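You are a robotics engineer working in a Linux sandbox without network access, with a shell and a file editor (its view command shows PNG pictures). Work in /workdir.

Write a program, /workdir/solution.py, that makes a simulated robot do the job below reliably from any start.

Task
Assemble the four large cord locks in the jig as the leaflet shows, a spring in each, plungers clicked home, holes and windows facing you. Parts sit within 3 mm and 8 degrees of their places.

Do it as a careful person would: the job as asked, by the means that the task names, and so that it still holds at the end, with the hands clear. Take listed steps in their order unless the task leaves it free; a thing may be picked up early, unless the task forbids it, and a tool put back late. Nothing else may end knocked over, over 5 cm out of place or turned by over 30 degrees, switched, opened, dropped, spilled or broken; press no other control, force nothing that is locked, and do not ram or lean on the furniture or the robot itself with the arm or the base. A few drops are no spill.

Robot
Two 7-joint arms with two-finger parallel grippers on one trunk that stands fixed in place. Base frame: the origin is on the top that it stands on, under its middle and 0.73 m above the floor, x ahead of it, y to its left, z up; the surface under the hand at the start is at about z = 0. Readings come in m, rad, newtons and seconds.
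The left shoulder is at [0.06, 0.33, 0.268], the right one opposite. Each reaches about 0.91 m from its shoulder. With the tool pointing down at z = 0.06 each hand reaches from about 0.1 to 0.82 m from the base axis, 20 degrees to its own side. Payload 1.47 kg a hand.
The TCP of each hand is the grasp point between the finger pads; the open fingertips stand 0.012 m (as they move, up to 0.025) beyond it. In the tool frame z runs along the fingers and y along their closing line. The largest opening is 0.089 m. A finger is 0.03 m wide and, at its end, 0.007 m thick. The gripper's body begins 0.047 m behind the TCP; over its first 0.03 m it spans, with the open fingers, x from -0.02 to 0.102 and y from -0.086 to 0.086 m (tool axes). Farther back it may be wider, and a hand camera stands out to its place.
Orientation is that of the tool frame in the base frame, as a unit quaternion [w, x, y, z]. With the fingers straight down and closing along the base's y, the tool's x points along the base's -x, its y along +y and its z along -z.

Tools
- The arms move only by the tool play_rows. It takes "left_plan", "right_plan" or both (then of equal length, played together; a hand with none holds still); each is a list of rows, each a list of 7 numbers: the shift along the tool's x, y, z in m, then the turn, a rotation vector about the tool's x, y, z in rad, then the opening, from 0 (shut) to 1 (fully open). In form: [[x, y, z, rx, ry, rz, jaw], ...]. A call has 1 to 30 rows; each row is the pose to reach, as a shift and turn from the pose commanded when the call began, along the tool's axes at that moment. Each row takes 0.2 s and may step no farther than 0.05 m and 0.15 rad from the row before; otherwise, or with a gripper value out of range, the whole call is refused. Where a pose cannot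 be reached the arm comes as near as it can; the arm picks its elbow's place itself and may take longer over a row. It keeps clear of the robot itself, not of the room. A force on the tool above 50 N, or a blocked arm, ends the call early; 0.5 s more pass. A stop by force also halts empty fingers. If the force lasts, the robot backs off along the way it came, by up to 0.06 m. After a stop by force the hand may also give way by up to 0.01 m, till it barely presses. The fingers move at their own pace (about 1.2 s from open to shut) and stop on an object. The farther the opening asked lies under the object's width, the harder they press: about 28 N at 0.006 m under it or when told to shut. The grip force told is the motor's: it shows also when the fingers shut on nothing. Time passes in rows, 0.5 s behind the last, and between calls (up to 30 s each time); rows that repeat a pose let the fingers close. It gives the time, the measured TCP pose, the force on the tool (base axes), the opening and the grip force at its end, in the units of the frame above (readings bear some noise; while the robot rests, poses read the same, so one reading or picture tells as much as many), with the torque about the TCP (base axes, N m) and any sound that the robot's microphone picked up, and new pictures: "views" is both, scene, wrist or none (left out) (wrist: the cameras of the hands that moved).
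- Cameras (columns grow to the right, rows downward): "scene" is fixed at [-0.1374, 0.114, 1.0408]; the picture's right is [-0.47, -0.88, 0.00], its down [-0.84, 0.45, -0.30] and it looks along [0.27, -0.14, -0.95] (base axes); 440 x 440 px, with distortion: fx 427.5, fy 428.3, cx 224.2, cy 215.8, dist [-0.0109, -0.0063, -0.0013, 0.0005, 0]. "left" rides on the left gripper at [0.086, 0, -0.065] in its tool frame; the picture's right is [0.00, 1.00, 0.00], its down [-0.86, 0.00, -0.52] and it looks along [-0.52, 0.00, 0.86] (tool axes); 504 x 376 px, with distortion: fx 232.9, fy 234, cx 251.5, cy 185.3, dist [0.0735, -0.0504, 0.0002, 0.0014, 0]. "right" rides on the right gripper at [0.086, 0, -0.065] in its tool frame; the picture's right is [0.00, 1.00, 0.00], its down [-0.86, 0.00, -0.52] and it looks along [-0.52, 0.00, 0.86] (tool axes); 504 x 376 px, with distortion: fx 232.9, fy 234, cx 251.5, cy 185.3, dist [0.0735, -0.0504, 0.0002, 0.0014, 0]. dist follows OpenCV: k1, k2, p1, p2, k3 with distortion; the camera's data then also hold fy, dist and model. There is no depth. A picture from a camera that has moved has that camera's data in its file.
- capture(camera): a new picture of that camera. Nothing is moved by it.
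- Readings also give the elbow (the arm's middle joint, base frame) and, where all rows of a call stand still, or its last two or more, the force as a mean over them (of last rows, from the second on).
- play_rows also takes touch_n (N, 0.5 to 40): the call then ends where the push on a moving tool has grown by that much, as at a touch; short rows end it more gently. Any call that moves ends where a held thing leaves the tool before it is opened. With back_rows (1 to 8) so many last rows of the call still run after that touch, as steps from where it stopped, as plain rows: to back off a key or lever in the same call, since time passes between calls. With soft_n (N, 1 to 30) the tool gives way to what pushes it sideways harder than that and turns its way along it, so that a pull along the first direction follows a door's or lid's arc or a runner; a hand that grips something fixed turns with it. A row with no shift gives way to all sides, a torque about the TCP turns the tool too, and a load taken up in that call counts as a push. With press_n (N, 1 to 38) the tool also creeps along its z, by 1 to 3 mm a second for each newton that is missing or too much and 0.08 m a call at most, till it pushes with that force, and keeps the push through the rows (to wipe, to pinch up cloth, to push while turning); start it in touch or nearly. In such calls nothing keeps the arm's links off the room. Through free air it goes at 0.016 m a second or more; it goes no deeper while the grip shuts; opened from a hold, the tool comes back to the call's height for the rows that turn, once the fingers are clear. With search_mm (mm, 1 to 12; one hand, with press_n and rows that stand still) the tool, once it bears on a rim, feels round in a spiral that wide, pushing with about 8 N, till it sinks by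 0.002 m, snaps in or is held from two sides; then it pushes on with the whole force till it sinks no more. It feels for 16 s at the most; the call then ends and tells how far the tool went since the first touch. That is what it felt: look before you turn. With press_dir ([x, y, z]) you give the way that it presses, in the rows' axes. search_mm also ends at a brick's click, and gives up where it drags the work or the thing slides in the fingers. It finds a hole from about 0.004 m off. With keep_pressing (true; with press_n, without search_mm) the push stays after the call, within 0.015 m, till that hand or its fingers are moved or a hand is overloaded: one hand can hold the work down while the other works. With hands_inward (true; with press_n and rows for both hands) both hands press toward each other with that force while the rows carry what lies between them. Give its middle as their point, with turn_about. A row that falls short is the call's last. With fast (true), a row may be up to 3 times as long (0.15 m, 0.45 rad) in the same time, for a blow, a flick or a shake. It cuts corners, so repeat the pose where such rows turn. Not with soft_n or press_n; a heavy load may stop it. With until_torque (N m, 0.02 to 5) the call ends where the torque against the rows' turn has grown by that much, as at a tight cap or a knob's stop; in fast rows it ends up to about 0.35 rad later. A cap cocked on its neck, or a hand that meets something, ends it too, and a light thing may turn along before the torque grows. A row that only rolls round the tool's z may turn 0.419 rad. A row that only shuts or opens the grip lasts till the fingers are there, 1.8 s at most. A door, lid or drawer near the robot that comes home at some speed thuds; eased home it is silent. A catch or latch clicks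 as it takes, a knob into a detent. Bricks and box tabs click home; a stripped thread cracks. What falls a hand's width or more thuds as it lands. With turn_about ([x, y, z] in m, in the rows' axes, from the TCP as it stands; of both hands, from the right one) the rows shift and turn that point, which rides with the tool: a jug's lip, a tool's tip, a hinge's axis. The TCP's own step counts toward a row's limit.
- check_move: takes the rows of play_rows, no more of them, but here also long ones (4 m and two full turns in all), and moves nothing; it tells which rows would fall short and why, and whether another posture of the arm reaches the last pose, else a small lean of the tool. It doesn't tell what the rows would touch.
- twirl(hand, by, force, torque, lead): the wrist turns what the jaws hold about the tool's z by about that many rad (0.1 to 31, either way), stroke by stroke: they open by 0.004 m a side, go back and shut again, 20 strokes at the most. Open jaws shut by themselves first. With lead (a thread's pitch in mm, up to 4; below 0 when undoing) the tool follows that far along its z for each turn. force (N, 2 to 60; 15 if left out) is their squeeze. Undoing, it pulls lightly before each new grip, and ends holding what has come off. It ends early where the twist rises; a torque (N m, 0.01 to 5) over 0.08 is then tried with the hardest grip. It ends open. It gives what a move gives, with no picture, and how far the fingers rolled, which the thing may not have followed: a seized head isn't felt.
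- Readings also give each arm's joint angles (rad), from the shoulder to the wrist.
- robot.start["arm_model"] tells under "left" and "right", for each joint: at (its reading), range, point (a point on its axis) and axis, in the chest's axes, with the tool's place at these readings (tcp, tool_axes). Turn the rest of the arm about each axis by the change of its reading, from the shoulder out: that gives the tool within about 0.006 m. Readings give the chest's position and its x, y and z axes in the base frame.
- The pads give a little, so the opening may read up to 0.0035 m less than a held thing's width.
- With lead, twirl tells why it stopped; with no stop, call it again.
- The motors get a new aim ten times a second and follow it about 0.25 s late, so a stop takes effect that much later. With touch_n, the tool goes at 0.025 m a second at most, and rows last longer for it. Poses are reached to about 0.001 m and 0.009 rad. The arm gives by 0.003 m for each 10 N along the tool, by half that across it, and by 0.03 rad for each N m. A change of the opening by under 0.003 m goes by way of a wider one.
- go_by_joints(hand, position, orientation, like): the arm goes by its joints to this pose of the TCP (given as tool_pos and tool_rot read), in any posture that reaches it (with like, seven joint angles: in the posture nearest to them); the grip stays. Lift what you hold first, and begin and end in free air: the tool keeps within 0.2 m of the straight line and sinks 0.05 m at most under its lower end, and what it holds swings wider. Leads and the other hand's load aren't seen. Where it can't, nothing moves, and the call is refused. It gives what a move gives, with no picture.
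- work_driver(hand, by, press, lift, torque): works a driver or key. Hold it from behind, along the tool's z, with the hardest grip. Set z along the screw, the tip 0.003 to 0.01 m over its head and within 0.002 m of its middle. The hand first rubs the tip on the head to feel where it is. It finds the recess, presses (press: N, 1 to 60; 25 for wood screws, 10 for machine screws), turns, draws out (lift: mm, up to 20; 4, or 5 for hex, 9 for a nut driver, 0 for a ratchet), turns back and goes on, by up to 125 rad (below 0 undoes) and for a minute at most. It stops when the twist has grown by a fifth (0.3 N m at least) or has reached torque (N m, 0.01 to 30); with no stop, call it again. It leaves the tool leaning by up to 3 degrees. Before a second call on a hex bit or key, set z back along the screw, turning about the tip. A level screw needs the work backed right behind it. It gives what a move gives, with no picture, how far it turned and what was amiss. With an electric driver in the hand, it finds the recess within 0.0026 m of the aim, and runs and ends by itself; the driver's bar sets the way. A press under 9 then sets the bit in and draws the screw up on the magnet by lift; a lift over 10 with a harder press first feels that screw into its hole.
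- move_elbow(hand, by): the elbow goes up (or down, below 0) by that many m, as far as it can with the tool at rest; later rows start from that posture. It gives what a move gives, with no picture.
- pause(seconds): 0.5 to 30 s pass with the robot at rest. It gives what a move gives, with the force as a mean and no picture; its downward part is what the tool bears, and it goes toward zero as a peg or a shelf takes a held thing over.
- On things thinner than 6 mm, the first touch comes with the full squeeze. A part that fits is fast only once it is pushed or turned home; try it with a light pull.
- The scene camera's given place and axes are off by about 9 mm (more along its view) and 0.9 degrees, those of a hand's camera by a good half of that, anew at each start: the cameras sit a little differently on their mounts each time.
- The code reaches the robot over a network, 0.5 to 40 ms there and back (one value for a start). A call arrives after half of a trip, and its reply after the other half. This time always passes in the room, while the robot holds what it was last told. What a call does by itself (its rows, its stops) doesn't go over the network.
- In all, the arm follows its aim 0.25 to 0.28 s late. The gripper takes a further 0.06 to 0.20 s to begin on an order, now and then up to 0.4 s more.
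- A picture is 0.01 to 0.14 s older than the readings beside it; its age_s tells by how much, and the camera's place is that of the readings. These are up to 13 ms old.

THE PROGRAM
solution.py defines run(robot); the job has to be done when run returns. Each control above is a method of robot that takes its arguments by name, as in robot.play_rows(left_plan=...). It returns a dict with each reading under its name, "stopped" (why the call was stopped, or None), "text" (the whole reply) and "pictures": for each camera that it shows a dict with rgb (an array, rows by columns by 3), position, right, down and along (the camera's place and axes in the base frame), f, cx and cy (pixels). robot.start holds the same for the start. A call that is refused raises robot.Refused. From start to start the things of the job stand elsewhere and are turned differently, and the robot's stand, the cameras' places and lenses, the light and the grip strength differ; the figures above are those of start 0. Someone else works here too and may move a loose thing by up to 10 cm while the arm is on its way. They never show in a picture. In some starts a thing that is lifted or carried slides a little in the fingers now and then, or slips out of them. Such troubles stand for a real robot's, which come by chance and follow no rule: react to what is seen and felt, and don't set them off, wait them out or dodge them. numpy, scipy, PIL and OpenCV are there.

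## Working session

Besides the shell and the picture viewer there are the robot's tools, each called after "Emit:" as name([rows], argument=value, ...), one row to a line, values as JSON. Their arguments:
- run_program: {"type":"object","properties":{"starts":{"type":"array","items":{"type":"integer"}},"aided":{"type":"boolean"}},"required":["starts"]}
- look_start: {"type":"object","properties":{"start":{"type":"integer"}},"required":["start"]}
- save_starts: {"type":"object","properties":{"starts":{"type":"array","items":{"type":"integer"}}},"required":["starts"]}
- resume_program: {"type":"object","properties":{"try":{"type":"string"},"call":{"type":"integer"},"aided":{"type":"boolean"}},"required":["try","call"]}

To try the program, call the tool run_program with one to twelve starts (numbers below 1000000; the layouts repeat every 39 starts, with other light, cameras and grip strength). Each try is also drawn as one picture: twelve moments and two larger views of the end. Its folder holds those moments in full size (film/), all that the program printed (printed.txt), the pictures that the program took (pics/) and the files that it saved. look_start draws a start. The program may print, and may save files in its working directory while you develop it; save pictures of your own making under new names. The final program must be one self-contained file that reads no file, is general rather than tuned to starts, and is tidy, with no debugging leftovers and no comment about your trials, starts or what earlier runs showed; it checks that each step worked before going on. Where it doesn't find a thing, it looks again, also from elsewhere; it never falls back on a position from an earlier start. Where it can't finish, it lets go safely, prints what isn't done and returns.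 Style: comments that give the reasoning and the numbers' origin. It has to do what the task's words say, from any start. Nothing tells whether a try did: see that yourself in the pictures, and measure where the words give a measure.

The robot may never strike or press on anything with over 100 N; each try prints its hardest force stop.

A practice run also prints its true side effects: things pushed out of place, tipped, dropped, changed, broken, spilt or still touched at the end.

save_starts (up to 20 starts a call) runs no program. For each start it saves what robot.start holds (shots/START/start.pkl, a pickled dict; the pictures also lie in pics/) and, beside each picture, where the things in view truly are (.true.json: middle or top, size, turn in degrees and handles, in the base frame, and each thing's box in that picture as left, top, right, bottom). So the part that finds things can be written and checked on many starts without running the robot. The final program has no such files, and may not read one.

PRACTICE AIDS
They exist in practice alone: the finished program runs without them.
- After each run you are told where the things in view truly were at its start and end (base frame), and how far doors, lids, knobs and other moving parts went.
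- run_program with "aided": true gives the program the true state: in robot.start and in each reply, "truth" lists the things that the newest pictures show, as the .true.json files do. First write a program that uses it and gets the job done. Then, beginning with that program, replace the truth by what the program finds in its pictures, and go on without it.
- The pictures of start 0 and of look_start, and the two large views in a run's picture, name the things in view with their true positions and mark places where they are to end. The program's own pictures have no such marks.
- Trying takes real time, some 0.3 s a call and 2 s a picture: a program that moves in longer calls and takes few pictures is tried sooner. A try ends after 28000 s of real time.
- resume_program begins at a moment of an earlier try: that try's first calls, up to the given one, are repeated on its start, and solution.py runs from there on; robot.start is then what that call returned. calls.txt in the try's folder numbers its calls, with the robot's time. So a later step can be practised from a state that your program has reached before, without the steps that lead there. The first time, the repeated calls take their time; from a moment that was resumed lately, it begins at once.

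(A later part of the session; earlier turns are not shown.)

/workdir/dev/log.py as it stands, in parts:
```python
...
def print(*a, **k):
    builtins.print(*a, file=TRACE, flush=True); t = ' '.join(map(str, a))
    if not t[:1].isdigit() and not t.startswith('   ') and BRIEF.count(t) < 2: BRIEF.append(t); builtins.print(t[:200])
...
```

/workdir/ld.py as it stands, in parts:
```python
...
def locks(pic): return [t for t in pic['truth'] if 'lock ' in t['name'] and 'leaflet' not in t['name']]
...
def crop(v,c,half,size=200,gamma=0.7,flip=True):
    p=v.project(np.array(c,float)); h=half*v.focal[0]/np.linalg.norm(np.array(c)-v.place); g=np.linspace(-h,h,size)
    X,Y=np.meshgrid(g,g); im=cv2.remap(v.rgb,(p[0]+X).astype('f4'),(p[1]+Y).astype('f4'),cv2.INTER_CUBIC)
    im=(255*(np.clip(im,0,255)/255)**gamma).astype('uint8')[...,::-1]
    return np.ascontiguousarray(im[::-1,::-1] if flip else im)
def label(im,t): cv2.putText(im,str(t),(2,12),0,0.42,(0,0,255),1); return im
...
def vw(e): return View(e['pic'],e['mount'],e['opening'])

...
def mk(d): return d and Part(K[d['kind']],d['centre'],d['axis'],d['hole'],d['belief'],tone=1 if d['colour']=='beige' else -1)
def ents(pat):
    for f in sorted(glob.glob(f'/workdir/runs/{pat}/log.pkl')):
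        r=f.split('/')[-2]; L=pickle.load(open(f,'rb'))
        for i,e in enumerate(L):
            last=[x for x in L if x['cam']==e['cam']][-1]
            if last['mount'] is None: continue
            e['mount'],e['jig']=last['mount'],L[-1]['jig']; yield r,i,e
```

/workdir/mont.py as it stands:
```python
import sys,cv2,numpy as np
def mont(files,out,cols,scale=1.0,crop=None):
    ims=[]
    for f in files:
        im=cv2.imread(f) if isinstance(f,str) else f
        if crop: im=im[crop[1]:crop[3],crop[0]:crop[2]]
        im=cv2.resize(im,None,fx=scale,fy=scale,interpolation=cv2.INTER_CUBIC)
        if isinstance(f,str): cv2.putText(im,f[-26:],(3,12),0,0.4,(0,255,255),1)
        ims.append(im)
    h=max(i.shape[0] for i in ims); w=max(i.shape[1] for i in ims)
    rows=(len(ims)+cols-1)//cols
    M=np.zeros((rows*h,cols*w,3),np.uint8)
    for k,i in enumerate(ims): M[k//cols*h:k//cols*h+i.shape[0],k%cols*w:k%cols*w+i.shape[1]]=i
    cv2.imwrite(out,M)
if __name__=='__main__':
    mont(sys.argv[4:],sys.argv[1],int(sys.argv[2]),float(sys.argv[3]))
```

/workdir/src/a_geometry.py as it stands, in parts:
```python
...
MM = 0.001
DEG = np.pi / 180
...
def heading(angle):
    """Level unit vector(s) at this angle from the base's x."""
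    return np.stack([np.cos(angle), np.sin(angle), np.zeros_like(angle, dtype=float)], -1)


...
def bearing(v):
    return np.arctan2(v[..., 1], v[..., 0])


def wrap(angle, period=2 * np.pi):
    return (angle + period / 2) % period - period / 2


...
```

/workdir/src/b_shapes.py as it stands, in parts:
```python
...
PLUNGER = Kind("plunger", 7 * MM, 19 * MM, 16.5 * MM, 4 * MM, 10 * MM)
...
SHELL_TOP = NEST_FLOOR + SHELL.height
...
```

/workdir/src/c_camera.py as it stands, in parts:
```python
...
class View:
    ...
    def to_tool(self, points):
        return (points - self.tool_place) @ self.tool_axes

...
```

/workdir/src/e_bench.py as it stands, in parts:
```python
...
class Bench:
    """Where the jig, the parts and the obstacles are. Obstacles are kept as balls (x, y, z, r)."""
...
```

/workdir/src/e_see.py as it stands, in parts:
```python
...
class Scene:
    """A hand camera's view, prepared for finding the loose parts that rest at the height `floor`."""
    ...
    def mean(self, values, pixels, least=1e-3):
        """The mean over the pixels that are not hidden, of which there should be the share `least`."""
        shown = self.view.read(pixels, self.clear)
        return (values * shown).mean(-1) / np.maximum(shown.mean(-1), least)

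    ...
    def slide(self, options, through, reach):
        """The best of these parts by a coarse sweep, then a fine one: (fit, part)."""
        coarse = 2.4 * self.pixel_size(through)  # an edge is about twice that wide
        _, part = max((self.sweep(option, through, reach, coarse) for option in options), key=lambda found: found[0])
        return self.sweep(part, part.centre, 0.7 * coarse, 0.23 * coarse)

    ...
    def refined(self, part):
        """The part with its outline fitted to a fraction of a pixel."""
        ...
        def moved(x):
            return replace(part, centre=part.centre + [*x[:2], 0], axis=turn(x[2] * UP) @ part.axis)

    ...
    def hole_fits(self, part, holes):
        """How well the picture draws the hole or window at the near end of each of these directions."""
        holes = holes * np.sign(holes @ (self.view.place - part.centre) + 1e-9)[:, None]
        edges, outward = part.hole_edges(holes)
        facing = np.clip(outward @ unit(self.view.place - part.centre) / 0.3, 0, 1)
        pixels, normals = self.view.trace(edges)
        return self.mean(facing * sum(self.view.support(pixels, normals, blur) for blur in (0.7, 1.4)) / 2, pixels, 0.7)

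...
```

```bash
cd /workdir; awk '$1=="165"{p=1} $1=="177"{exit} p' runs/022_start68/trace.txt | grep -v -E "update_map|raise_elbow" | cut -c1-260 | sed 's/take_turn.//'; grep -E "shell \[0.31., 0.19" runs/022_start68/trace.txt | cut -c1-110 | head -8; awk '$1=="109"{p=1} $1=="114"{exit} p' runs/022_start54/trace.txt | cut -c1-260 | sed 's/take_turn.//'; grep -E "^10[5-8] " runs/022_start54/trace.txt | cut -c1-200
```

```text
165 [502+1.3] fetch/pick/take_up/feel_for/straight t423 l 4 [225.   43.5  37. ] [97.9  0.2] o 0.0218 g 0.1 F [0.6, -0.4, 0.3] 
166 [504+1.1] fetch/pick/take_up/set_jaw t425 l 1 [225.   43.5  37. ] [97.9  0.2] o 0.0145 g 9.1 F [-0.1, 0.2, -0.3] 
167 [505+1.9] fetch/pick/take_up/lift t426 l 7 [225.4  45.   91.6] [97.9  0.2] o 0.0139 g 9.8 F [-0.4, -0.6, -0.1] 
169 [507+5.7] put_plunger/bring_over t432 l 26 [316.3 194.6  78.9] [179.    0.2] o 0.0139 g 9.8 F [-0.1, -0.1, -0.2] 
     #52 shell [0.315, 0.196, 0.026] y86 t0 tool[-1.5 -2.  52.9]; spring [0.315, 0.196, 0.024] y66 t0 tool[-1.5 -2.  54.9]; plunger [0.316, 0.195, 0.051] y-78 t0 tool[-0.7 -1.  27.9] held[-0.7  0.  27.6]
170 [513+1.1] put_plunger/feel_for/straight t433 l 2 [315.3 193.9  68. ] [179.    0.2] o 0.0139 g 9.7 F [-0.1, -0.4, 1.1] 
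171 [514+1.5] put_plunger/straight t434 l 2 [315.9 194.5  63.7] [179.    0.2] o 0.0139 g 10.1 F [0.7, -0.2, 0.8] {'stopped': 'stopped in row 2 (left hand): the force on the tool changed by as much as was asked; the c', 'heard': 'snap'}
172 [515+1.1] put_plunger/let_go/set_jaw t436 l 1 [316.  194.4  63.6] [179.5   0.3] o 0.0216 g 0.1 F [0.7, 0.4, 0.5] 
173 [516+1.0] put_plunger/let_go/lift t438 l 6 [316.  194.5  79.9] [179.5   0.3] o 0.0216 g 0.0 F [-0.7, -0.1, 0.2] 
175 [518+2.9] check_plunger/inspect t440 l 12 [287.6 182.5  86. ] [-154.7   38. ] o 0.0603 g 0.1 F [-0.1, 0.0, -0.9] 
     #53 shell [0.314, 0.195, 0.026] y85 t0; spring [0.314, 0.195, 0.024] y65 t0; plunger [0.314, 0.195, 0.037] y-78 t0 
      plunger 1 0.75
     #7 shell [0.317, 0.196, 0.042] y-90 t0 tool[ 0.7 -1.1 19.7] held[ 0.5  0.  20.5]
     #8 shell [0.315, 0.196, 0.026] y86 t0 
     #9 shell [0.315, 0.196, 0.026] y86 t0 
     #31 shell [0.315, 0.196, 0.026] y86 t0 tool[-1.7 -1.7 49.8]; spring [0.315, 0.195, 0.051] y42 t0 tool[-1.
     #32 shell [0.315, 0.196, 0.026] y86 t0; spring [0.315, 0.196, 0.024] y66 t0 
     #52 shell [0.315, 0.196, 0.026] y86 t0 tool[-1.5 -2.  52.9]; spring [0.315, 0.196, 0.024] y66 t0 tool[-1.
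     #53 shell [0.314, 0.195, 0.026] y85 t0; spring [0.314, 0.195, 0.024] y65 t0; plunger [0.314, 0.195, 0.037
109 [348+5.3] fetch/find/study/go_close t276 l 20 [237.  554.7  57.7] [ 8.4 38. ] o 0.0581 g 0.1 F [0.4, 0.3, 0.0] 
     #33 shell [0.207, 0.55, 0.011] y-82 t0 
       update_map bepl9 stsp11 stsp-4 stsp13 blpl15 bepl13 besh20 blsh17 stsp26 stsp3 besh17 blpl22 blsh58
       add seen black shell [207.8 549.9  11. ] b13.9 -> black shell [207.9 550.   11. ] b50.0 y-80.7 hs0.57 es0.00
110 [354+1.1] fetch/find/study/go_close/can_follow left REFUSED ["(row 3: the arm would meet the robot's body; short by 0.009 m and 0.0 rad; another posture of the arm reaches "]
111 [356+0.4] fetch/find/study/go_close/can_follow left REFUSED ["(row 3: the arm would meet the robot's body; short by 0.006 m and 0.0 rad; another posture of the arm reaches "]
112 [356+0.4] fetch/find/study/go_close/can_follow left REFUSED ["(row 3: the arm would meet the robot's body; short by 0.009 m and 0.0 rad; another posture of the arm reaches "]
113 [356+0.5] fetch/find/study/go_close/can_follow left REFUSED ["(row 3: the arm would meet the robot's body; short by 0.009 m and 0.0 rad; another posture of the arm reaches "]
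105 [330+2.9] recover/survey/look_somewhere_new t262 l 8 [ 79.6 724.6 140.1] [-47.5   0.3] o 0.0889 g 0.0 F [-0.4, 0.3, 0.0] 
107 [341+3.8] recover/survey/look_somewhere_new t270 l 14 [377.  566.4 140.3] [-53.6   0.1] o 0.0889 g 0.1 F [-0.1, 1.0, -1.0] 
```

```bash
cd /workdir; cat > g1.py <<'E'
# in-hand deviation at bring_over
from ld import *
def rows(pat):
    for r,i,e in ents(pat):
        if e['held'] and e['tag'].endswith('bring_over'):
            v=vw(e); h=mk(e['held']); p=h.moved(v.tool_place,v.tool_axes); T=[t for t in locks(e['pic']) if h.kind.name in t['name'] and np.linalg.norm(t['centre']-p.centre)<0.015]
            if T: t=T[0]; yield r,i,e,v,h,p,t
if __name__=='__main__':
    D={}
    for r,i,e,v,h,p,t in rows('0[12][78901234]_*'):
        if r[:3]<'017': continue
        d=(v.to_tool(np.array(t['centre']))-h.centre)*1000; dy=0 if p.hole is None else wrap(t['yaw']+90-bearing(p.hole)/DEG,180); dt=t['tilt']-p.tilt/DEG
        D.setdefault(h.kind.name,[]).append([*d,dy,dt])
        if np.abs(d).max()>2 or abs(dy)>4 or abs(dt)>3: print(r,i,h.kind.name,d.round(1),'yaw',round(dy),'tilt',round(dt),'o',e['opening'],'x',round(h.centre[0]*1000))
    for k,x in D.items(): print(k,len(x),np.mean(x,0).round(1),np.std(x,0).round(1))
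E
python g1.py
```

```text
017_start46 22 shell [-1.6  0.4 -3. ] yaw 0 tilt 4 o 0.0266 x 0
019_start54 6 shell [ 2.3 -1.1 -0.6] yaw 0 tilt 0 o 0.0267 x -11
019_start54 10 shell [ 2.6 -1.  -0.7] yaw 1 tilt 0 o 0.0267 x -8
019_start57 68 spring [-1.4 -0.1  0.1] yaw 0 tilt 179 o 0.0066 x 0
019_start61 23 shell [ 2.4  0.4 -0.9] yaw 0 tilt 0 o 0.0269 x 0
020_start63 25 shell [ 0.3 -1.1 -0.6] yaw 37 tilt 0 o 0.0268 x 3
020_start64 74 spring [0.8 0.  0.1] yaw 0 tilt 180 o 0.0069 x 1
020_start66 159 shell [ 2.2 -0.4 -0.5] yaw 0 tilt 0 o 0.0269 x 1
022_start67 56 shell [ 1.4 -0.8 -2.2] yaw 0 tilt 4 o 0.0267 x 0
022_start68 52 plunger [ 0.  -1.   0.4] yaw 12 tilt 0 o 0.0139 x -1
shell 89 [ 0.5 -0.2 -0.5  0.6  0. ] [0.9 0.6 0.5 4.  0.7]
spring 73 [-0.1 -0.2 -0.1  0.   5. ] [ 0.8  0.5  0.4  0.  29.3]
plunger 38 [ 0.  -0.2  0.   0.4 -0.2] [0.8 0.6 0.4 2.3 0.3]
```

```bash
cd /workdir; grep -E "#(49|50|51) " runs/022_start68/trace.txt | cut -c1-100; cat > g2.py <<'E'
from g1 import *
ims=[]; E=[]
for r,i,e,v,h,p,t in rows('0[12][78901234]_*'):
    if r[:3]<'017' or h.kind is not PLUNGER: continue
    b=Bench(*e['jig']); s=Scene(v,b,SHELL_TOP); s.clear[:]=1
    f,q=s.slide([p],p.centre,3*MM); q=s.refined(q)
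    ys=np.arange(-25,25.1,1); sc=s.hole_fits(q,heading(bearing(p.hole)+ys*DEG)); true=wrap(t['yaw']+90-bearing(p.hole)/DEG,180)
    E.append((ys[sc.argmax()]-true,sc.max(),f,*(v.to_tool(q.centre)-v.to_tool(np.array(t['centre'])))*1000))
    ims.append(label(crop(v,p.centre,.016,130),f"{true:.0f} {ys[sc.argmax()]:.0f} {sc.max():.2f}"))
E=np.array(E); print(E.mean(0),E.std(0)); print(np.sort(E[:,0]).round())
while len(ims)%10: ims.append(0*ims[0])
cv2.imwrite('v/a.png',np.vstack([np.hstack(ims[i:i+10]) for i in range(0,len(ims),10)]))
E
python g2.py
```

```text
     #49 plunger [0.225, 0.044, 0.01] y9 t0 
     #50 plunger [0.225, 0.044, 0.01] y9 t0 
     #51 plunger [0.225, 0.044, 0.01] y9 t0 
[ 3.9737  0.4173  0.4323 -0.6735  0.604   0.0132] [12.2675  0.1575  0.0599  1.6683  1.2359  0.3883]
[-25. -18. -16. -13. -10.  -9.  -7.  -7.  -6.  -5.  -5.  -4.  -3.   1.   2.   3.   3.   3.   4.   5.   5.   5.   6.   6.   9.   9.  10.  12.  12.  14.  17.  19.  20.  20.  20.  23.  24.  27.]
```

View /workdir/v/a.png

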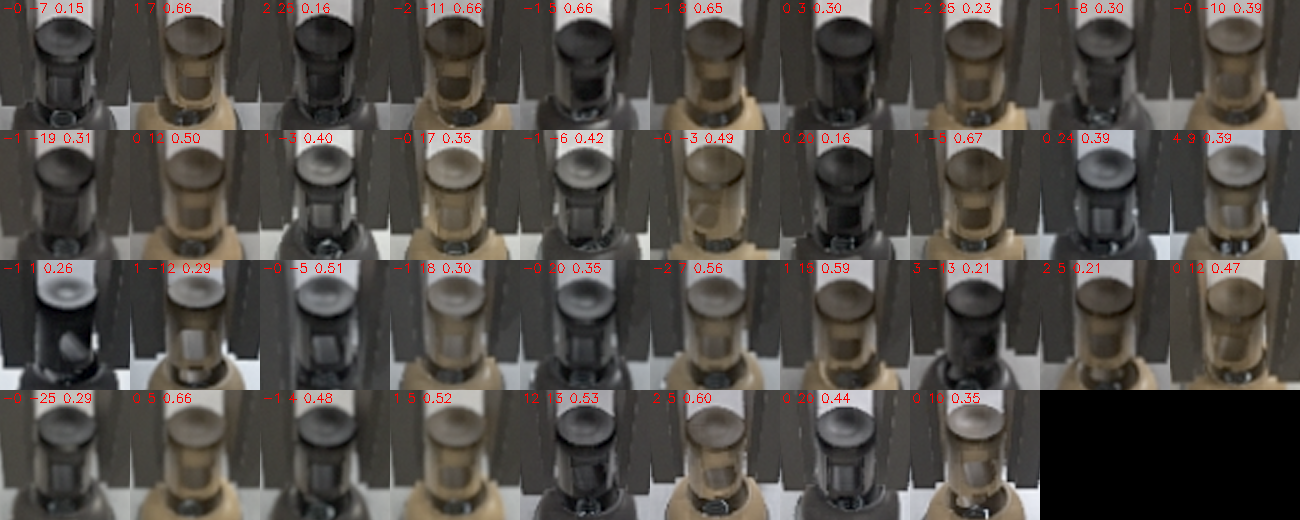

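```bash
cd /workdir && wc -l src/*.py && cat src/a_geometry.py src/b_shapes.py src/c_camera.py
```

```text
    93 src/a_geometry.py
    75 src/b_shapes.py
   109 src/c_camera.py
    49 src/d_outline.py
   106 src/d_part.py
    65 src/d_vision.py
    60 src/d_zcal.py
   150 src/e_bench.py
   238 src/e_see.py
   104 src/e_study.py
    41 src/e_tell.py
   202 src/f_arm.py
   102 src/g_move.py
   197 src/h_find.py
   187 src/i_handle.py
   204 src/j_job.py
  1982 total
import contextlib
import itertools
from dataclasses import dataclass, field, replace

import cv2
import numpy as np
from scipy import ndimage
from scipy.spatial.transform import Rotation

MM = 0.001
DEG = np.pi / 180
UP = np.array([0.0, 0.0, 1.0])


# ---------------------------------------------------------------- geometry

def turn(rotation_vector):
    return Rotation.from_rotvec(rotation_vector).as_matrix()


def turn_vector(matrix):
    return Rotation.from_matrix(matrix).as_rotvec()


def unit(v):
    return v / np.linalg.norm(v, axis=-1, keepdims=True)


def heading(angle):
    """Level unit vector(s) at this angle from the base's x."""
    return np.stack([np.cos(angle), np.sin(angle), np.zeros_like(angle, dtype=float)], -1)


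def dot(a, b):
    return (a * b).sum(-1)


def angle_between(a, b):
    return np.arccos(np.clip(dot(unit(a), unit(b)), -1, 1))


def bearing(v):
    return np.arctan2(v[..., 1], v[..., 0])


def wrap(angle, period=2 * np.pi):
    return (angle + period / 2) % period - period / 2


def at_height(point, z):
    return np.asarray(point) * [1, 1, 0] + z * UP


def level_distance(a, b):
    return np.linalg.norm(np.asarray(a)[..., :2] - np.asarray(b)[..., :2], axis=-1)


def grid(*axes):
    """All combinations of the axes' values, one to a row."""
    return np.stack(np.meshgrid(*axes, indexing="ij"), -1).reshape(-1, len(axes))


# A pose of the hand is [x, y, z, yaw, pitch]: the fingers point down and the camera looks along
# `yaw`; `pitch` swings the fingertips that way, so that the hand leans towards its camera.

def tool_axes(pose):
    yaw, pitch = pose[..., 3], pose[..., 4, None]
    ahead, cos, sin = heading(yaw), np.cos(pitch), np.sin(pitch)
    return np.stack([-cos * ahead - sin * UP, heading(yaw + np.pi / 2), sin * ahead - cos * UP], -1)


def pose_of(place, axes):
    yaw = bearing(axes[:, 1]) - np.pi / 2
    return np.r_[place, yaw, np.arctan2(axes[:, 2] @ heading(yaw), -axes[2, 2])]


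def shifted(pose, shift):
    return pose + np.concatenate([shift, np.zeros(shift.shape[:-1] + (2,))], -1)


def poses_holding(point, local, yaw, pitch):
    """The poses with these yaws and pitches that have the tool-frame point `local` at `point`."""
    yaw, pitch = np.broadcast_arrays(yaw, pitch)
    poses = np.stack([0 * yaw, 0 * yaw, 0 * yaw, yaw, pitch], -1)
    return shifted(poses, point - (tool_axes(poses) @ local[..., None])[..., 0])


def crosses_boxes(origin, points, boxes):
    """Does the line from `origin` to each point pass through one of the (low, high) boxes?"""
    way = (points - origin)[..., None, :] + 1e-12
    first, second = (boxes[:, 0] - origin[..., None, :]) / way, (boxes[:, 1] - origin[..., None, :]) / way
    enters, leaves = np.minimum(first, second).max(-1), np.maximum(first, second).min(-1)
    return ((enters < leaves) & (enters < 1) & (leaves > 0)).any(-1)


# ---------------------------------------------------------------- sizes

@dataclass(frozen=True)
class Kind:
    name: str
    radius: float
    height: float
    grip_height: float  # of the spot that is gripped, above the foot
    grip_depth: float   # how far that spot lies inside the fingertips
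    squeeze_to: float   # the opening asked: 4 mm under the width presses with about 15 N


# Sizes were measured in pictures of the parts. Springs and plungers are held by their top ends,
# because the fingers cannot follow them into the shell.
SHELL = Kind("shell", 14 * MM, 22 * MM, 11 * MM, 4 * MM, 23 * MM)
SPRING = Kind("spring", 3.5 * MM, 14 * MM, 11 * MM, 3.5 * MM, 4 * MM)
PLUNGER = Kind("plunger", 7 * MM, 19 * MM, 16.5 * MM, 4 * MM, 10 * MM)
SHELL_FLAT = 8.7 * MM  # radius of the flats at a shell's foot and top

# The jig's frame: x from its labelled front to its back, y to the left, z up from the bench.
JIG_SIZE = np.array([56, 216, 24]) * MM
TAB_SIZE = np.array([24, 22, 9]) * MM  # at each end, with the head of its bolt
NEST_PITCH = 50 * MM
NEST_RADIUS = 15 * MM
LOCK_COLOURS = ("black", "beige", "black", "beige")  # left to right, as leaflet and labels say
FOOT_IN_JIG = {SHELL: 15 * MM, SPRING: 17 * MM, PLUNGER: 27 * MM}  # heights in a finished lock, in the leaflet's order
NEST_FLOOR, JIG_TOP = FOOT_IN_JIG[SHELL], JIG_SIZE[2]
SHELL_TOP = NEST_FLOOR + SHELL.height

# The yellow spring block lies behind the jig and parallel to it.
BLOCK_SIZE = np.array([30, 136, 12]) * MM
BLOCK_BEHIND_JIG, BLOCK_TOP = 95 * MM, BLOCK_SIZE[2]

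# The robot: each arm stands under its shoulder, the camera pole at the origin.
ARM_BASES = {"left": np.array([0.06, 0.33, 0.0]), "right": np.array([0.06, -0.33, 0.0])}
ARM_FOOT_RADIUS = 0.063
POLE_FOOT_RADIUS = 0.05
LINK_RADIUS = 0.055
MAX_OPENING = 0.0888
FINGER_BOXES = 6  # the first so many of hand_boxes()


def fingertip(opening):
    """How far the fingertips stand beyond the TCP: they swing on 55 mm links, 12 to 25 mm out."""
    return 0.012 + 0.055 * (np.sqrt(1 - (opening / 0.11 - 0.1625) ** 2) - 0.7643)


def hand_boxes(opening):
    """The hand as (low, high) boxes in the tool frame, from the robot's description and pictures."""
    face, tip, linkage = opening / 2, fingertip(opening), 0.055 + 0.35 * opening
    finger = np.array([[[-0.016, face, tip - 0.014], [0.016, face + 0.0075, tip]],
                       [[-0.016, face, tip - 0.040], [0.016, face + 0.014, tip - 0.013]],
                       [[-0.017, face, -0.050], [0.017, face + 0.025, tip - 0.038]]])
    other_finger = np.sort(finger * [1, -1, 1], axis=1)
    body = np.array([[[-0.012, -linkage, -0.090], [0.012, linkage, -0.047]],
                     [[-0.035, -0.055, -0.155], [0.035, 0.055, -0.055]],
                     [[-0.045, -0.045, -0.300], [0.045, 0.045, -0.155]],   # wrist
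                     [[-0.056, -0.020, -0.125], [0.075, 0.020, -0.078]],   # plug and camera bracket
                     [[0.075, -0.016, -0.097], [0.110, 0.016, -0.061]]])   # camera
    return np.concatenate([finger, other_finger, body])


def hand_corners(poses, opening):
    boxes = hand_boxes(opening)
    corners = np.concatenate([grid(*box.T) for box in boxes])
    return poses[..., None, :3] + corners @ np.swapaxes(tool_axes(poses), -1, -2)


def raised(poses, opening, height):
    """These poses drawn back along the tool (or up, if it lies flat) until nothing of the hand is below `height`."""
    lacking = np.maximum(height - hand_corners(poses, opening)[..., 2].min(-1), 0)
    along = np.where(np.abs(poses[..., 4:]) < 45 * DEG, tool_axes(poses)[..., 2], -UP)
    return shifted(poses, along * (lacking / along[..., 2])[..., None])


# ---------------------------------------------------------------- pictures

# The hand camera's nominal mount in the tool frame (robot description).
MOUNT_PLACE = np.array([0.086, 0.0, -0.065])
MOUNT_AXES = turn([0, -np.arctan2(0.5167, 0.8562), 0]) @ turn([0, 0, np.pi / 2])


def edge_field(image, blur, floor):
    """Edges as vectors. The angle is twice the normal's, so that dark-to-light and light-to-dark are
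    alike; the length peaks near 1 on any edge whose slope a pixel is well above `floor`."""
    smooth = cv2.GaussianBlur(image, (0, 0), blur).reshape(*image.shape[:2], -1)
    down, right = np.gradient(smooth, axis=(0, 1))
    field = np.stack([(right ** 2 - down ** 2).mean(-1), (2 * right * down).mean(-1)], -1)
    slope = np.sqrt(np.hypot(field[..., 0], field[..., 1])) + 1e-9
    crest = cv2.dilate(slope, np.ones((2 * int(blur + 1) + 1,) * 2))
    return field / (slope * np.hypot(crest, floor))[..., None]


class View:
    """A picture together with its camera's pose.

    `mount` is the camera's mounting error: a shift and a rotation vector in its own axes.
    """

    def __init__(self, picture, mount=None, opening=0.0):
        self.rgb = np.asarray(picture["rgb"], np.float32)
        self.logs = np.log(self.rgb + 10)  # contrast in shade counts like contrast in light; 10 tames the grain
        self.height, self.width = self.rgb.shape[:2]
        self.focal = np.array([picture["f"], picture.get("fy", picture["f"])])
        self.centre = np.array([picture["cx"], picture["cy"]])
        self.distortion = np.array(picture.get("dist", np.zeros(5)), float)
        self.told_place = np.array(picture["position"], float)
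        self.told_axes = Rotation.from_matrix(
            np.column_stack([picture["right"], picture["down"], picture["along"]])).as_matrix()
        # For a hand camera: the tool's pose at the picture, and the fingers' opening.
        self.tool_axes = self.told_axes @ MOUNT_AXES.T
        self.tool_place = self.told_place - self.tool_axes @ MOUNT_PLACE
        self.opening = opening
        self.fields = {}
        self.set_mount(np.zeros(6) if mount is None else mount)

    def set_mount(self, mount):
        self.place = self.told_place + self.told_axes @ mount[:3]
        self.axes = self.told_axes @ turn(mount[3:6])

    def from_tool(self, points):
        return self.tool_place + points @ self.tool_axes.T

    def to_tool(self, points):
        return (points - self.tool_place) @ self.tool_axes

    def project(self, points):
        """Pixels of points in the base frame; what is far out of view lands far outside."""
        local = (points - self.place) @ self.axes
        xy = local[..., :2] / np.maximum(local[..., 2:], 1e-4)
        x, y = xy[..., 0], xy[..., 1]
        r2 = np.minimum(x * x + y * y, 2.0)  # the lens polynomial folds back beyond the corners
        k1, k2, p1, p2, k3 = self.distortion
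        gain = 1 + r2 * (k1 + r2 * (k2 + r2 * k3))
        bent = np.stack([x * gain + 2 * p1 * x * y + p2 * (r2 + 2 * x * x),
                         y * gain + 2 * p2 * x * y + p1 * (r2 + 2 * y * y)], -1)
        return np.clip(bent * self.focal + self.centre, -1e4, 1e4)

    def rays(self, pixels):
        """Directions in which these pixels look, to within a few pixels: the lens is taken as ideal."""
        flat = (pixels - self.centre) / self.focal
        return np.concatenate([flat, np.ones_like(flat[..., :1])], -1) @ self.axes.T

    def in_frame(self, pixels, margin=1):
        return ((pixels >= margin) & (pixels <= [self.width - 1 - margin, self.height - 1 - margin])).all(-1)

    def read(self, pixels, image=None):
        """Interpolated values of the picture (or of an image made from it) at these pixels."""
        image = self.rgb if image is None else image
        flat = pixels.reshape(-1, 2).astype(np.float32)
        padded = np.resize(flat, (-(-len(flat) // 1024), 1024, 2))  # remap limits a side's length
        values = cv2.remap(image, padded, None, cv2.INTER_LINEAR, borderMode=cv2.BORDER_REPLICATE)
        return values.reshape(-1, *image.shape[2:])[:len(flat)].reshape(pixels.shape[:-1] + image.shape[2:])

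    def colours(self, points):
        return self.read(self.project(points))

    def trace(self, outline):
        """Pixels and unit normals of an outline, given as pairs of close points (..., 2, 3)."""
        pixels = self.project(outline)
        along = pixels[..., 1, :] - pixels[..., 0, :] + 1e-9
        return pixels.mean(-2), unit(along[..., ::-1] * [1, -1])

    def support(self, pixels, normals, blur):
        """How well the picture's edges agree with these: 1 on such an edge, -1 across one, else 0."""
        if blur not in self.fields:  # at double size, or interpolation would favour whole pixels
            large = cv2.resize(self.logs, None, fx=2, fy=2, interpolation=cv2.INTER_CUBIC)
            self.fields[blur] = edge_field(large, 2 * blur, 0.008 / blur)
        field, (x, y) = self.read(2 * pixels + 0.5, self.fields[blur]), np.moveaxis(normals, -1, 0)
        return (field[..., 0] * (x * x - y * y) + field[..., 1] * 2 * x * y) * self.in_frame(pixels, 2)


def would_see(poses, opening, point):
    """From which of these poses is the point well inside the hand camera's picture, past the fingers?"""
    local = ((point - poses[:, :3])[:, None] @ tool_axes(poses))[:, 0]
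    ray = (local - MOUNT_PLACE) @ MOUNT_AXES
    framed = (np.abs(ray[:, :2]) < ray[:, 2:] * [0.9, 0.65]).all(1)  # the edges are at 1.08 and 0.8
    return framed & ~crosses_boxes(MOUNT_PLACE, local, hand_boxes(opening)[:FINGER_BOXES])


def camera_places(poses):
    return poses[:, :3] + tool_axes(poses) @ MOUNT_PLACE
```

```bash
cd /workdir && cat src/f_arm.py src/g_move.py
```

```text
# ---------------------------------------------------------------- moving an arm

class Setback(Exception):
    """A step did not work out; it may be tried again."""


class DeadEnd(Setback):
    """Trying again would not help."""


CLEAR_HEIGHT = 0.056  # 10 mm above a finished lock, the tallest thing in the work area
LOOK_HEIGHT = 0.031   # the fingertips pass over the jig and over any loose part
HIGH = 0.33           # the fingertips pass over the leaflet and the stock
HANG = 0.012          # no part stands out farther from the fingers
ROW_SHIFT, ROW_TURN = 0.045, 0.14  # just under the limits for one row
CARRY_SHIFT = 0.025                # slower with a part, so that one that slips out does not roll far
GENTLE_TOUCH = 3.5                 # N; the force reading's noise is about 0.7 N


class Arm:
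    """One arm. Rows are relative to the pose last commanded, so that pose is kept here."""

    def __init__(self, robot, side):
        self.robot, self.side, self.base = robot, side, ARM_BASES[side]
        model = robot.start["arm_model"][side]
        self.roll_sense = -np.sign(np.dot(model["axis"][6], model["tool_axes"][2]))
        self.mount = None          # the camera's mounting error, once it has been measured
        self.bias = np.zeros(3)    # from the told TCP to the one that the camera's place implies
        self.held = None           # the part in the fingers, in the tool frame
        self.grip_pitch = 0.0      # the hand's pitch when it took that part
        self.note(robot.start)
        self.jaw = min(self.opening, MAX_OPENING)
        self.take_measured_pose()

    def note(self, reply):
        self.reply = reply
        told = np.array(reply[f"{self.side}_tool_pos"])
        if self.side in reply["pictures"]:
            self.bias = View(reply["pictures"][self.side]).tool_place - told
        self.place = told + self.bias
        self.axes = Rotation.from_quat(np.roll(reply[f"{self.side}_tool_rot"], -1)).as_matrix()
        self.opening, self.joints = reply[f"{self.side}_opening"], np.array(reply[f"{self.side}_joint angles"])

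    def take_measured_pose(self):
        """After a stop the robot commands the pose that it has come to."""
        self.pose = pose_of(self.place, self.axes)
        middle = bearing(self.place - self.base) + np.pi + self.roll_sense * self.joints[6]
        self.pose[3] = middle + wrap(self.pose[3] - middle)
        self.aim_axes, self.trim = self.axes, np.zeros(3)

    @property
    def grips(self):
        """Do the fingers press on something? They are never told to shut on each other."""
        return self.reply[f"{self.side}_grip_force"] > 1.5

    @property
    def clear_height(self):
        return CLEAR_HEIGHT + (HANG if self.held else 0)

    def unwrapped(self, poses):
        """The wrist cannot turn the camera past the side of the arm's own base: count yaw from there."""
        azimuth = bearing(poses[..., :3] - self.base)
        poses = poses.copy()
        poses[..., 3] = azimuth + (poses[..., 3] - azimuth) % (2 * np.pi)
        return poses

    def posture(self, poses):
        """For the arm with its elbow straight up: the elbow, the wrist, and whether it is at ease there.

        The lengths are those of robot.start["arm_model"]. Close to a joint's limit, or with the wrist
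        straight, the robot would swing its elbow far out and down; check_move has the last word on reach.
        """
        upper_arm, forearm, axes = 0.2977, 0.3512, tool_axes(poses)
        along, shoulder = axes[..., 2], self.base + 0.268 * UP
        offset = heading(bearing(poses[:, :3] - self.base))
        for _ in range(6):  # the tool's axis passes 76 mm beside the wrist, on the side to which the forearm points
            wrist = poses[:, :3] - 0.247 * along - 0.076 * unit(offset)
            span, out = np.linalg.norm(wrist - shoulder, axis=1), heading(bearing(wrist - shoulder))
            slope = (np.arcsin((wrist - shoulder)[:, 2] / span)
                     - np.arccos(np.clip((span ** 2 + forearm ** 2 - upper_arm ** 2) / (2 * span * forearm), -1, 1)))
            to_wrist, roll_axis = (np.cos(s)[:, None] * out + np.sin(s)[:, None] * UP for s in (slope, slope - 12.8 * DEG))
            offset = roll_axis - dot(roll_axis, along)[:, None] * along
        at_ease = ((span > 0.145) & (span < 0.635) & (wrist[:, 2] > 0.08) & (out[:, 0] > -0.9)
                   & (angle_between(np.cross(UP, out), np.cross(roll_axis, along)) < 100 * DEG)  # joint 5
                   & (np.abs(angle_between(roll_axis, along) - 95 * DEG) < 75 * DEG)             # joint 6
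                   & (angle_between(offset, axes[..., 0]) < 165 * DEG))                          # joint 7
        return wrist - forearm * to_wrist, wrist, at_ease

    def raise_elbow(self):
        """The elbow sinks sideways from move to move, unless it is put back now and then."""
        elbow, _, at_ease = self.posture(self.pose[None])
        if at_ease[0] and level_distance(elbow[0], self.reply[f"{self.side}_elbow"]) > 0.05:
            self.note(self.robot.move_elbow(hand=self.side, by=0.3))

    def unwind_shoulder(self):
        """Turn joints 1 and 3 back against each other. With the elbow over the shoulder the hand stays put."""
        like = [wrap(self.joints[0] + self.joints[2]), 0, 0, *self.joints[3:]]
        with contextlib.suppress(self.robot.Refused):
            self.note(self.robot.go_by_joints(hand=self.side, position=self.reply[f"{self.side}_tool_pos"],
                                              orientation=self.reply[f"{self.side}_tool_rot"], like=like))
            self.take_measured_pose()

    def effort(self, poses):
        """Roughly the number of rows that it takes to get to these poses."""
        change = self.unwrapped(poses) - self.pose
        return np.maximum(np.linalg.norm(change[:, :3], axis=1) / ROW_SHIFT,
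                          np.linalg.norm(change[:, 3:], axis=1) / ROW_TURN)

    # Paths are arrays of poses, one to a row.

    def leg(self, start, end, swing=False):
        """A straight leg, or one that swings round the base. It ends gently: a hard stop overshoots by 3 mm."""
        ends = np.array([start, end])
        length = np.linalg.norm(end[:3] - start[:3])
        if swing:
            radius, azimuth = level_distance(ends, self.base), bearing(ends[:, :3] - self.base)
            ends[:, 0], ends[:, 1] = radius, azimuth
            length = np.linalg.norm((ends[1, :3] - ends[0, :3]) * [1, radius.max(), 1])
        rows = max(length / (CARRY_SHIFT if self.held else ROW_SHIFT), np.linalg.norm(end[3:] - start[3:]) / ROW_TURN)
        if rows < 1e-4:
            return np.zeros((0, 5))
        steps = np.r_[0.4, np.ones(int(np.ceil(max(rows - 1.4, 0)))), 0.55, 0.28, 0.12, 0.05]
        path = ends[0] + (np.cumsum(steps) / steps.sum())[:, None] * (ends[1] - ends[0])
        if swing:
            path[:, :2] = (self.base + path[:, :1] * heading(path[:, 1]))[:, :2]
        return path

    def plan(self, path):
        shifts = (path[:, :3] - self.pose[:3]) @ self.aim_axes
        turns = turn_vector(self.aim_axes.T @ tool_axes(path))
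        for i in range(1, len(turns)):  # past half a turn, keep counting the same way round
            if np.linalg.norm(turns[i] - turns[i - 1]) > np.pi:
                turns[i] -= 2 * np.pi * unit(turns[i])
        return {f"{self.side}_plan": np.c_[shifts, turns, np.full(len(path), self.jaw / MAX_OPENING)].tolist()}

    def can_follow(self, path):
        sparse = path[np.unique(np.linspace(0, len(path) - 1, 30).round().astype(int))]
        return "every row is in reach" in self.robot.check_move(**self.plan(sparse))

    def follow(self, path, look=False, **options):
        """Play the path, with a picture at its end if asked; False if it was stopped or fell short."""
        pieces = np.array_split(path, -(-len(path) // 30))
        for piece in pieces:
            views = "wrist" if look and piece is pieces[-1] else "none"
            self.note(self.robot.play_rows(**self.plan(piece), views=views, **options))
            self.pose, self.aim_axes = piece[-1].copy(), tool_axes(piece[-1])
            astray = (np.linalg.norm(self.place - self.pose[:3]) > 8 * MM
                      or np.linalg.norm(turn_vector(self.axes.T @ self.aim_axes)) > 3 * DEG)
            if self.reply["stopped"] or astray:
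                self.take_measured_pose()
            if self.held and not self.grips:
                raise Setback(f"the {self.held} slipped out of the fingers")
            if self.reply["stopped"] or astray:
                return False
        return True

    def straight(self, goal, **options):
        """A short straight move. With touch_n the robot goes slowly by itself, so it needs no easing."""
        goal = shifted(goal, self.trim)
        goal[3] = self.pose[3] + wrap(goal[3] - self.pose[3])
        if "touch_n" in options:
            rows = max(np.linalg.norm(goal[:3] - self.pose[:3]) / 0.005, np.linalg.norm(goal[3:] - self.pose[3:]) / ROW_TURN)
            return self.follow(np.linspace(self.pose, goal, int(rows) + 2)[1:], **options)
        return self.follow(np.array([*self.leg(self.pose, goal), goal]), **options)

    def feel_for(self, goal):
        """Go down to `goal` or to a touch; tell how far above the goal that ended.

        The force reading has spikes and a move may end short, so an early end counts only the second time.
        """
        for _ in range(2):
            untouched = self.straight(goal, touch_n=GENTLE_TOUCH)
            if self.place[2] < goal[2] + 1.5 * MM:
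                break
            if untouched:
                self.learn_trim()
        return self.place[2] - goal[2]

    def learn_trim(self):
        """A move ends about 0.5 mm off at random; what goes beyond that stays, and can be aimed off."""
        error = self.pose[:3] - self.trim - self.place
        self.trim = self.trim + error * np.maximum(0.3, 1 - 0.7 * MM / (np.abs(error) + 1e-9))

    def set_jaw(self, opening, look=False):
        self.jaw = min(opening, MAX_OPENING)
        self.follow(self.pose[None], look)

    def lift(self):
        goal = raised(self.pose, self.jaw, self.clear_height)
        if goal[2] > self.pose[2] + 1 * MM:
            self.follow(np.array([*self.leg(self.pose, goal), goal]))

    def view(self):
        """The picture that came with the last move, or else a new one."""
        if self.side not in self.reply["pictures"]:
            self.follow(self.pose[None], look=True)
        view = View(self.reply["pictures"][self.side], self.mount, self.opening)
        if self.mount is None:
            self.mount = calibrate([view])
        return view


class Mover:
    """Gets either hand about the bench, with the other one out of its way."""

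    def __init__(self, robot):
        self.robot = robot
        self.arms = [Arm(robot, side) for side in ARM_BASES]  # once the jig is found, the nearer one is first
        self.bench = None

    @property
    def main(self):
        return self.arms[0]

    def stands_well(self, arm, poses):
        """At which of these poses is the arm at ease, and clear of the stock, the wall and the rest of the robot?"""
        elbow, wrist, at_ease = arm.posture(poses)
        clear = self.bench.distance_from_back(np.linspace(elbow, wrist, 4)).min(0) > LINK_RADIUS
        # Where the hand leans, the robot swings the elbow out to that side.
        swung = elbow - 0.3 * at_height(tool_axes(poses)[..., 2], 0)
        clear &= self.bench.to_jig(swung)[:, 0] < self.bench.WALL - 0.12
        # check_move refuses to bring the forearm closer than this to the pole or to the other arm.
        forearm = np.linspace(arm.base, wrist, 12)
        clear &= level_distance(forearm, np.zeros(3)).min(0) > 0.11
        return at_ease & clear & (level_distance(forearm, arm.base * [1, -1, 1]).min(0) > 0.15)

    def room(self, arm, poses, opening, ignoring=None):
        """The hand's clearance at each pose; below zero where the arm cannot stand well."""
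        room, possible = np.full(len(poses), -1.0), self.stands_well(arm, poses)
        if possible.any():
            room[possible] = self.bench.clearance(poses[possible], opening, ignoring)
        return room

    def route(self, arm, goal, opening):
        """A path to `goal` that is clear of obstacles, or None: up, across (by way of a detour), down."""
        start, end = raised(np.array([arm.pose, goal]), opening, arm.clear_height)
        if arm.effort(goal[None])[0] < 1:
            start, end = arm.pose, goal
        margin = min(8 * MM, self.bench.clearance(np.array([start, end]), opening).min() - 1 * MM)

        azimuths = bearing(np.array([start, end])[:, :3] - arm.base)
        options = grid([0.25, 0.32, 0.39, 0.46], np.linspace(azimuths.min() - 0.4, azimuths.max() + 0.4, 7),
                       [max(start[2], end[2]), HIGH], np.linspace(start[3], end[3], 3), [0.0])
        vias = np.c_[(arm.base + options[:, :1] * heading(options[:, 1]))[:, :2], options[:, 2:]]
        vias = vias[np.abs(vias[:, 3] - options[:, 1] - np.pi) < np.pi - 20 * DEG]
        detour = np.linalg.norm(vias[:, :3] - start[:3], axis=1) + np.linalg.norm(vias[:, :3] - end[:3], axis=1)
        for stops in itertools.chain([[start, end]], ([start, via, end] for via in vias[np.argsort(detour)])):
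            across = np.concatenate([arm.leg(a, b, swing=True) for a, b in zip(stops, stops[1:])] + [[end]])
            between = np.concatenate([across, (across[1:] + across[:-1]) / 2])
            awkward = ~self.stands_well(arm, across)
            if awkward[np.argmin(awkward):].sum() <= 1 and self.bench.clearance(between, opening).min() >= margin:
                return np.concatenate([arm.leg(arm.pose, start), across, arm.leg(end, goal)])
        return None

    def travel(self, arm, goals, opening=None, below=None, look=True):
        """Go to the first of the goals that is in reach (with its pose `below`); tell which, or None."""
        for other in self.arms:
            if other is not arm and len(goals):
                self.park(other)
        if len(goals) and abs(arm.joints[2]) > 100 * DEG and not arm.held:
            self.unwind(arm)
        return self.move(arm, goals, opening, below, look)

    def move(self, arm, goals, opening=None, below=None, look=False):
        opening = arm.jaw if opening is None else opening
        refused = np.zeros((0, 5))
        arm.raise_elbow()
        for i, goal in enumerate(arm.unwrapped(goals)):
            if (np.abs(refused - goal) < [0.025, 0.025, 0.025, 25 * DEG, 5 * DEG]).all(1).any():
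                continue
            path = self.route(arm, goal, max(opening, arm.opening))
            if path is not None:
                beyond = [] if below is None else [np.r_[below[i, :3], goal[3:]]]
                if arm.can_follow(np.array([*path, *beyond, goal])):
                    arm.jaw, arm.trim = opening, np.zeros(3)
                    if not arm.follow(np.array([*path, goal]), look):
                        raise Setback(f"the {arm.side} arm was stopped on its way")
                    arm.learn_trim()
                    return i
            refused = np.vstack([refused, goal])
            if len(refused) >= 10:
                break
        return None

    def move_high(self, arm, azimuths, radii, heights):
        options = grid(azimuths, radii, heights, np.arange(12) * 30 * DEG)
        places = arm.base + options[:, 1:2] * heading(options[:, 0]) + options[:, 2:3] * UP
        goals = np.c_[places, options[:, 3], np.zeros(len(options))]
        goals = goals[self.room(arm, goals, arm.opening) > 15 * MM]
        return self.move(arm, goals[np.argsort(arm.effort(goals) + 50 * (HIGH - goals[:, 2]))]) is not None

    def unwind(self, arm):
        """Joints 1 and 3 wind up as the elbow passes over the shoulder, till their limits force it down sideways."""
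        if self.move_high(arm, np.arange(-60, 61, 15) * DEG, [0.425], [HIGH]):
            arm.raise_elbow()
            arm.unwind_shoulder()

    def park(self, arm):
        """High up and well to its own side, where it is out of the other arm's way."""
        outward = np.sign(arm.base[1])
        if outward * arm.place[1] < 0.5 or arm.place[2] < 0.24:
            self.move_high(arm, outward * np.array([60, 45, 75]) * DEG, [0.32, 0.4], [HIGH, 0.25])
```

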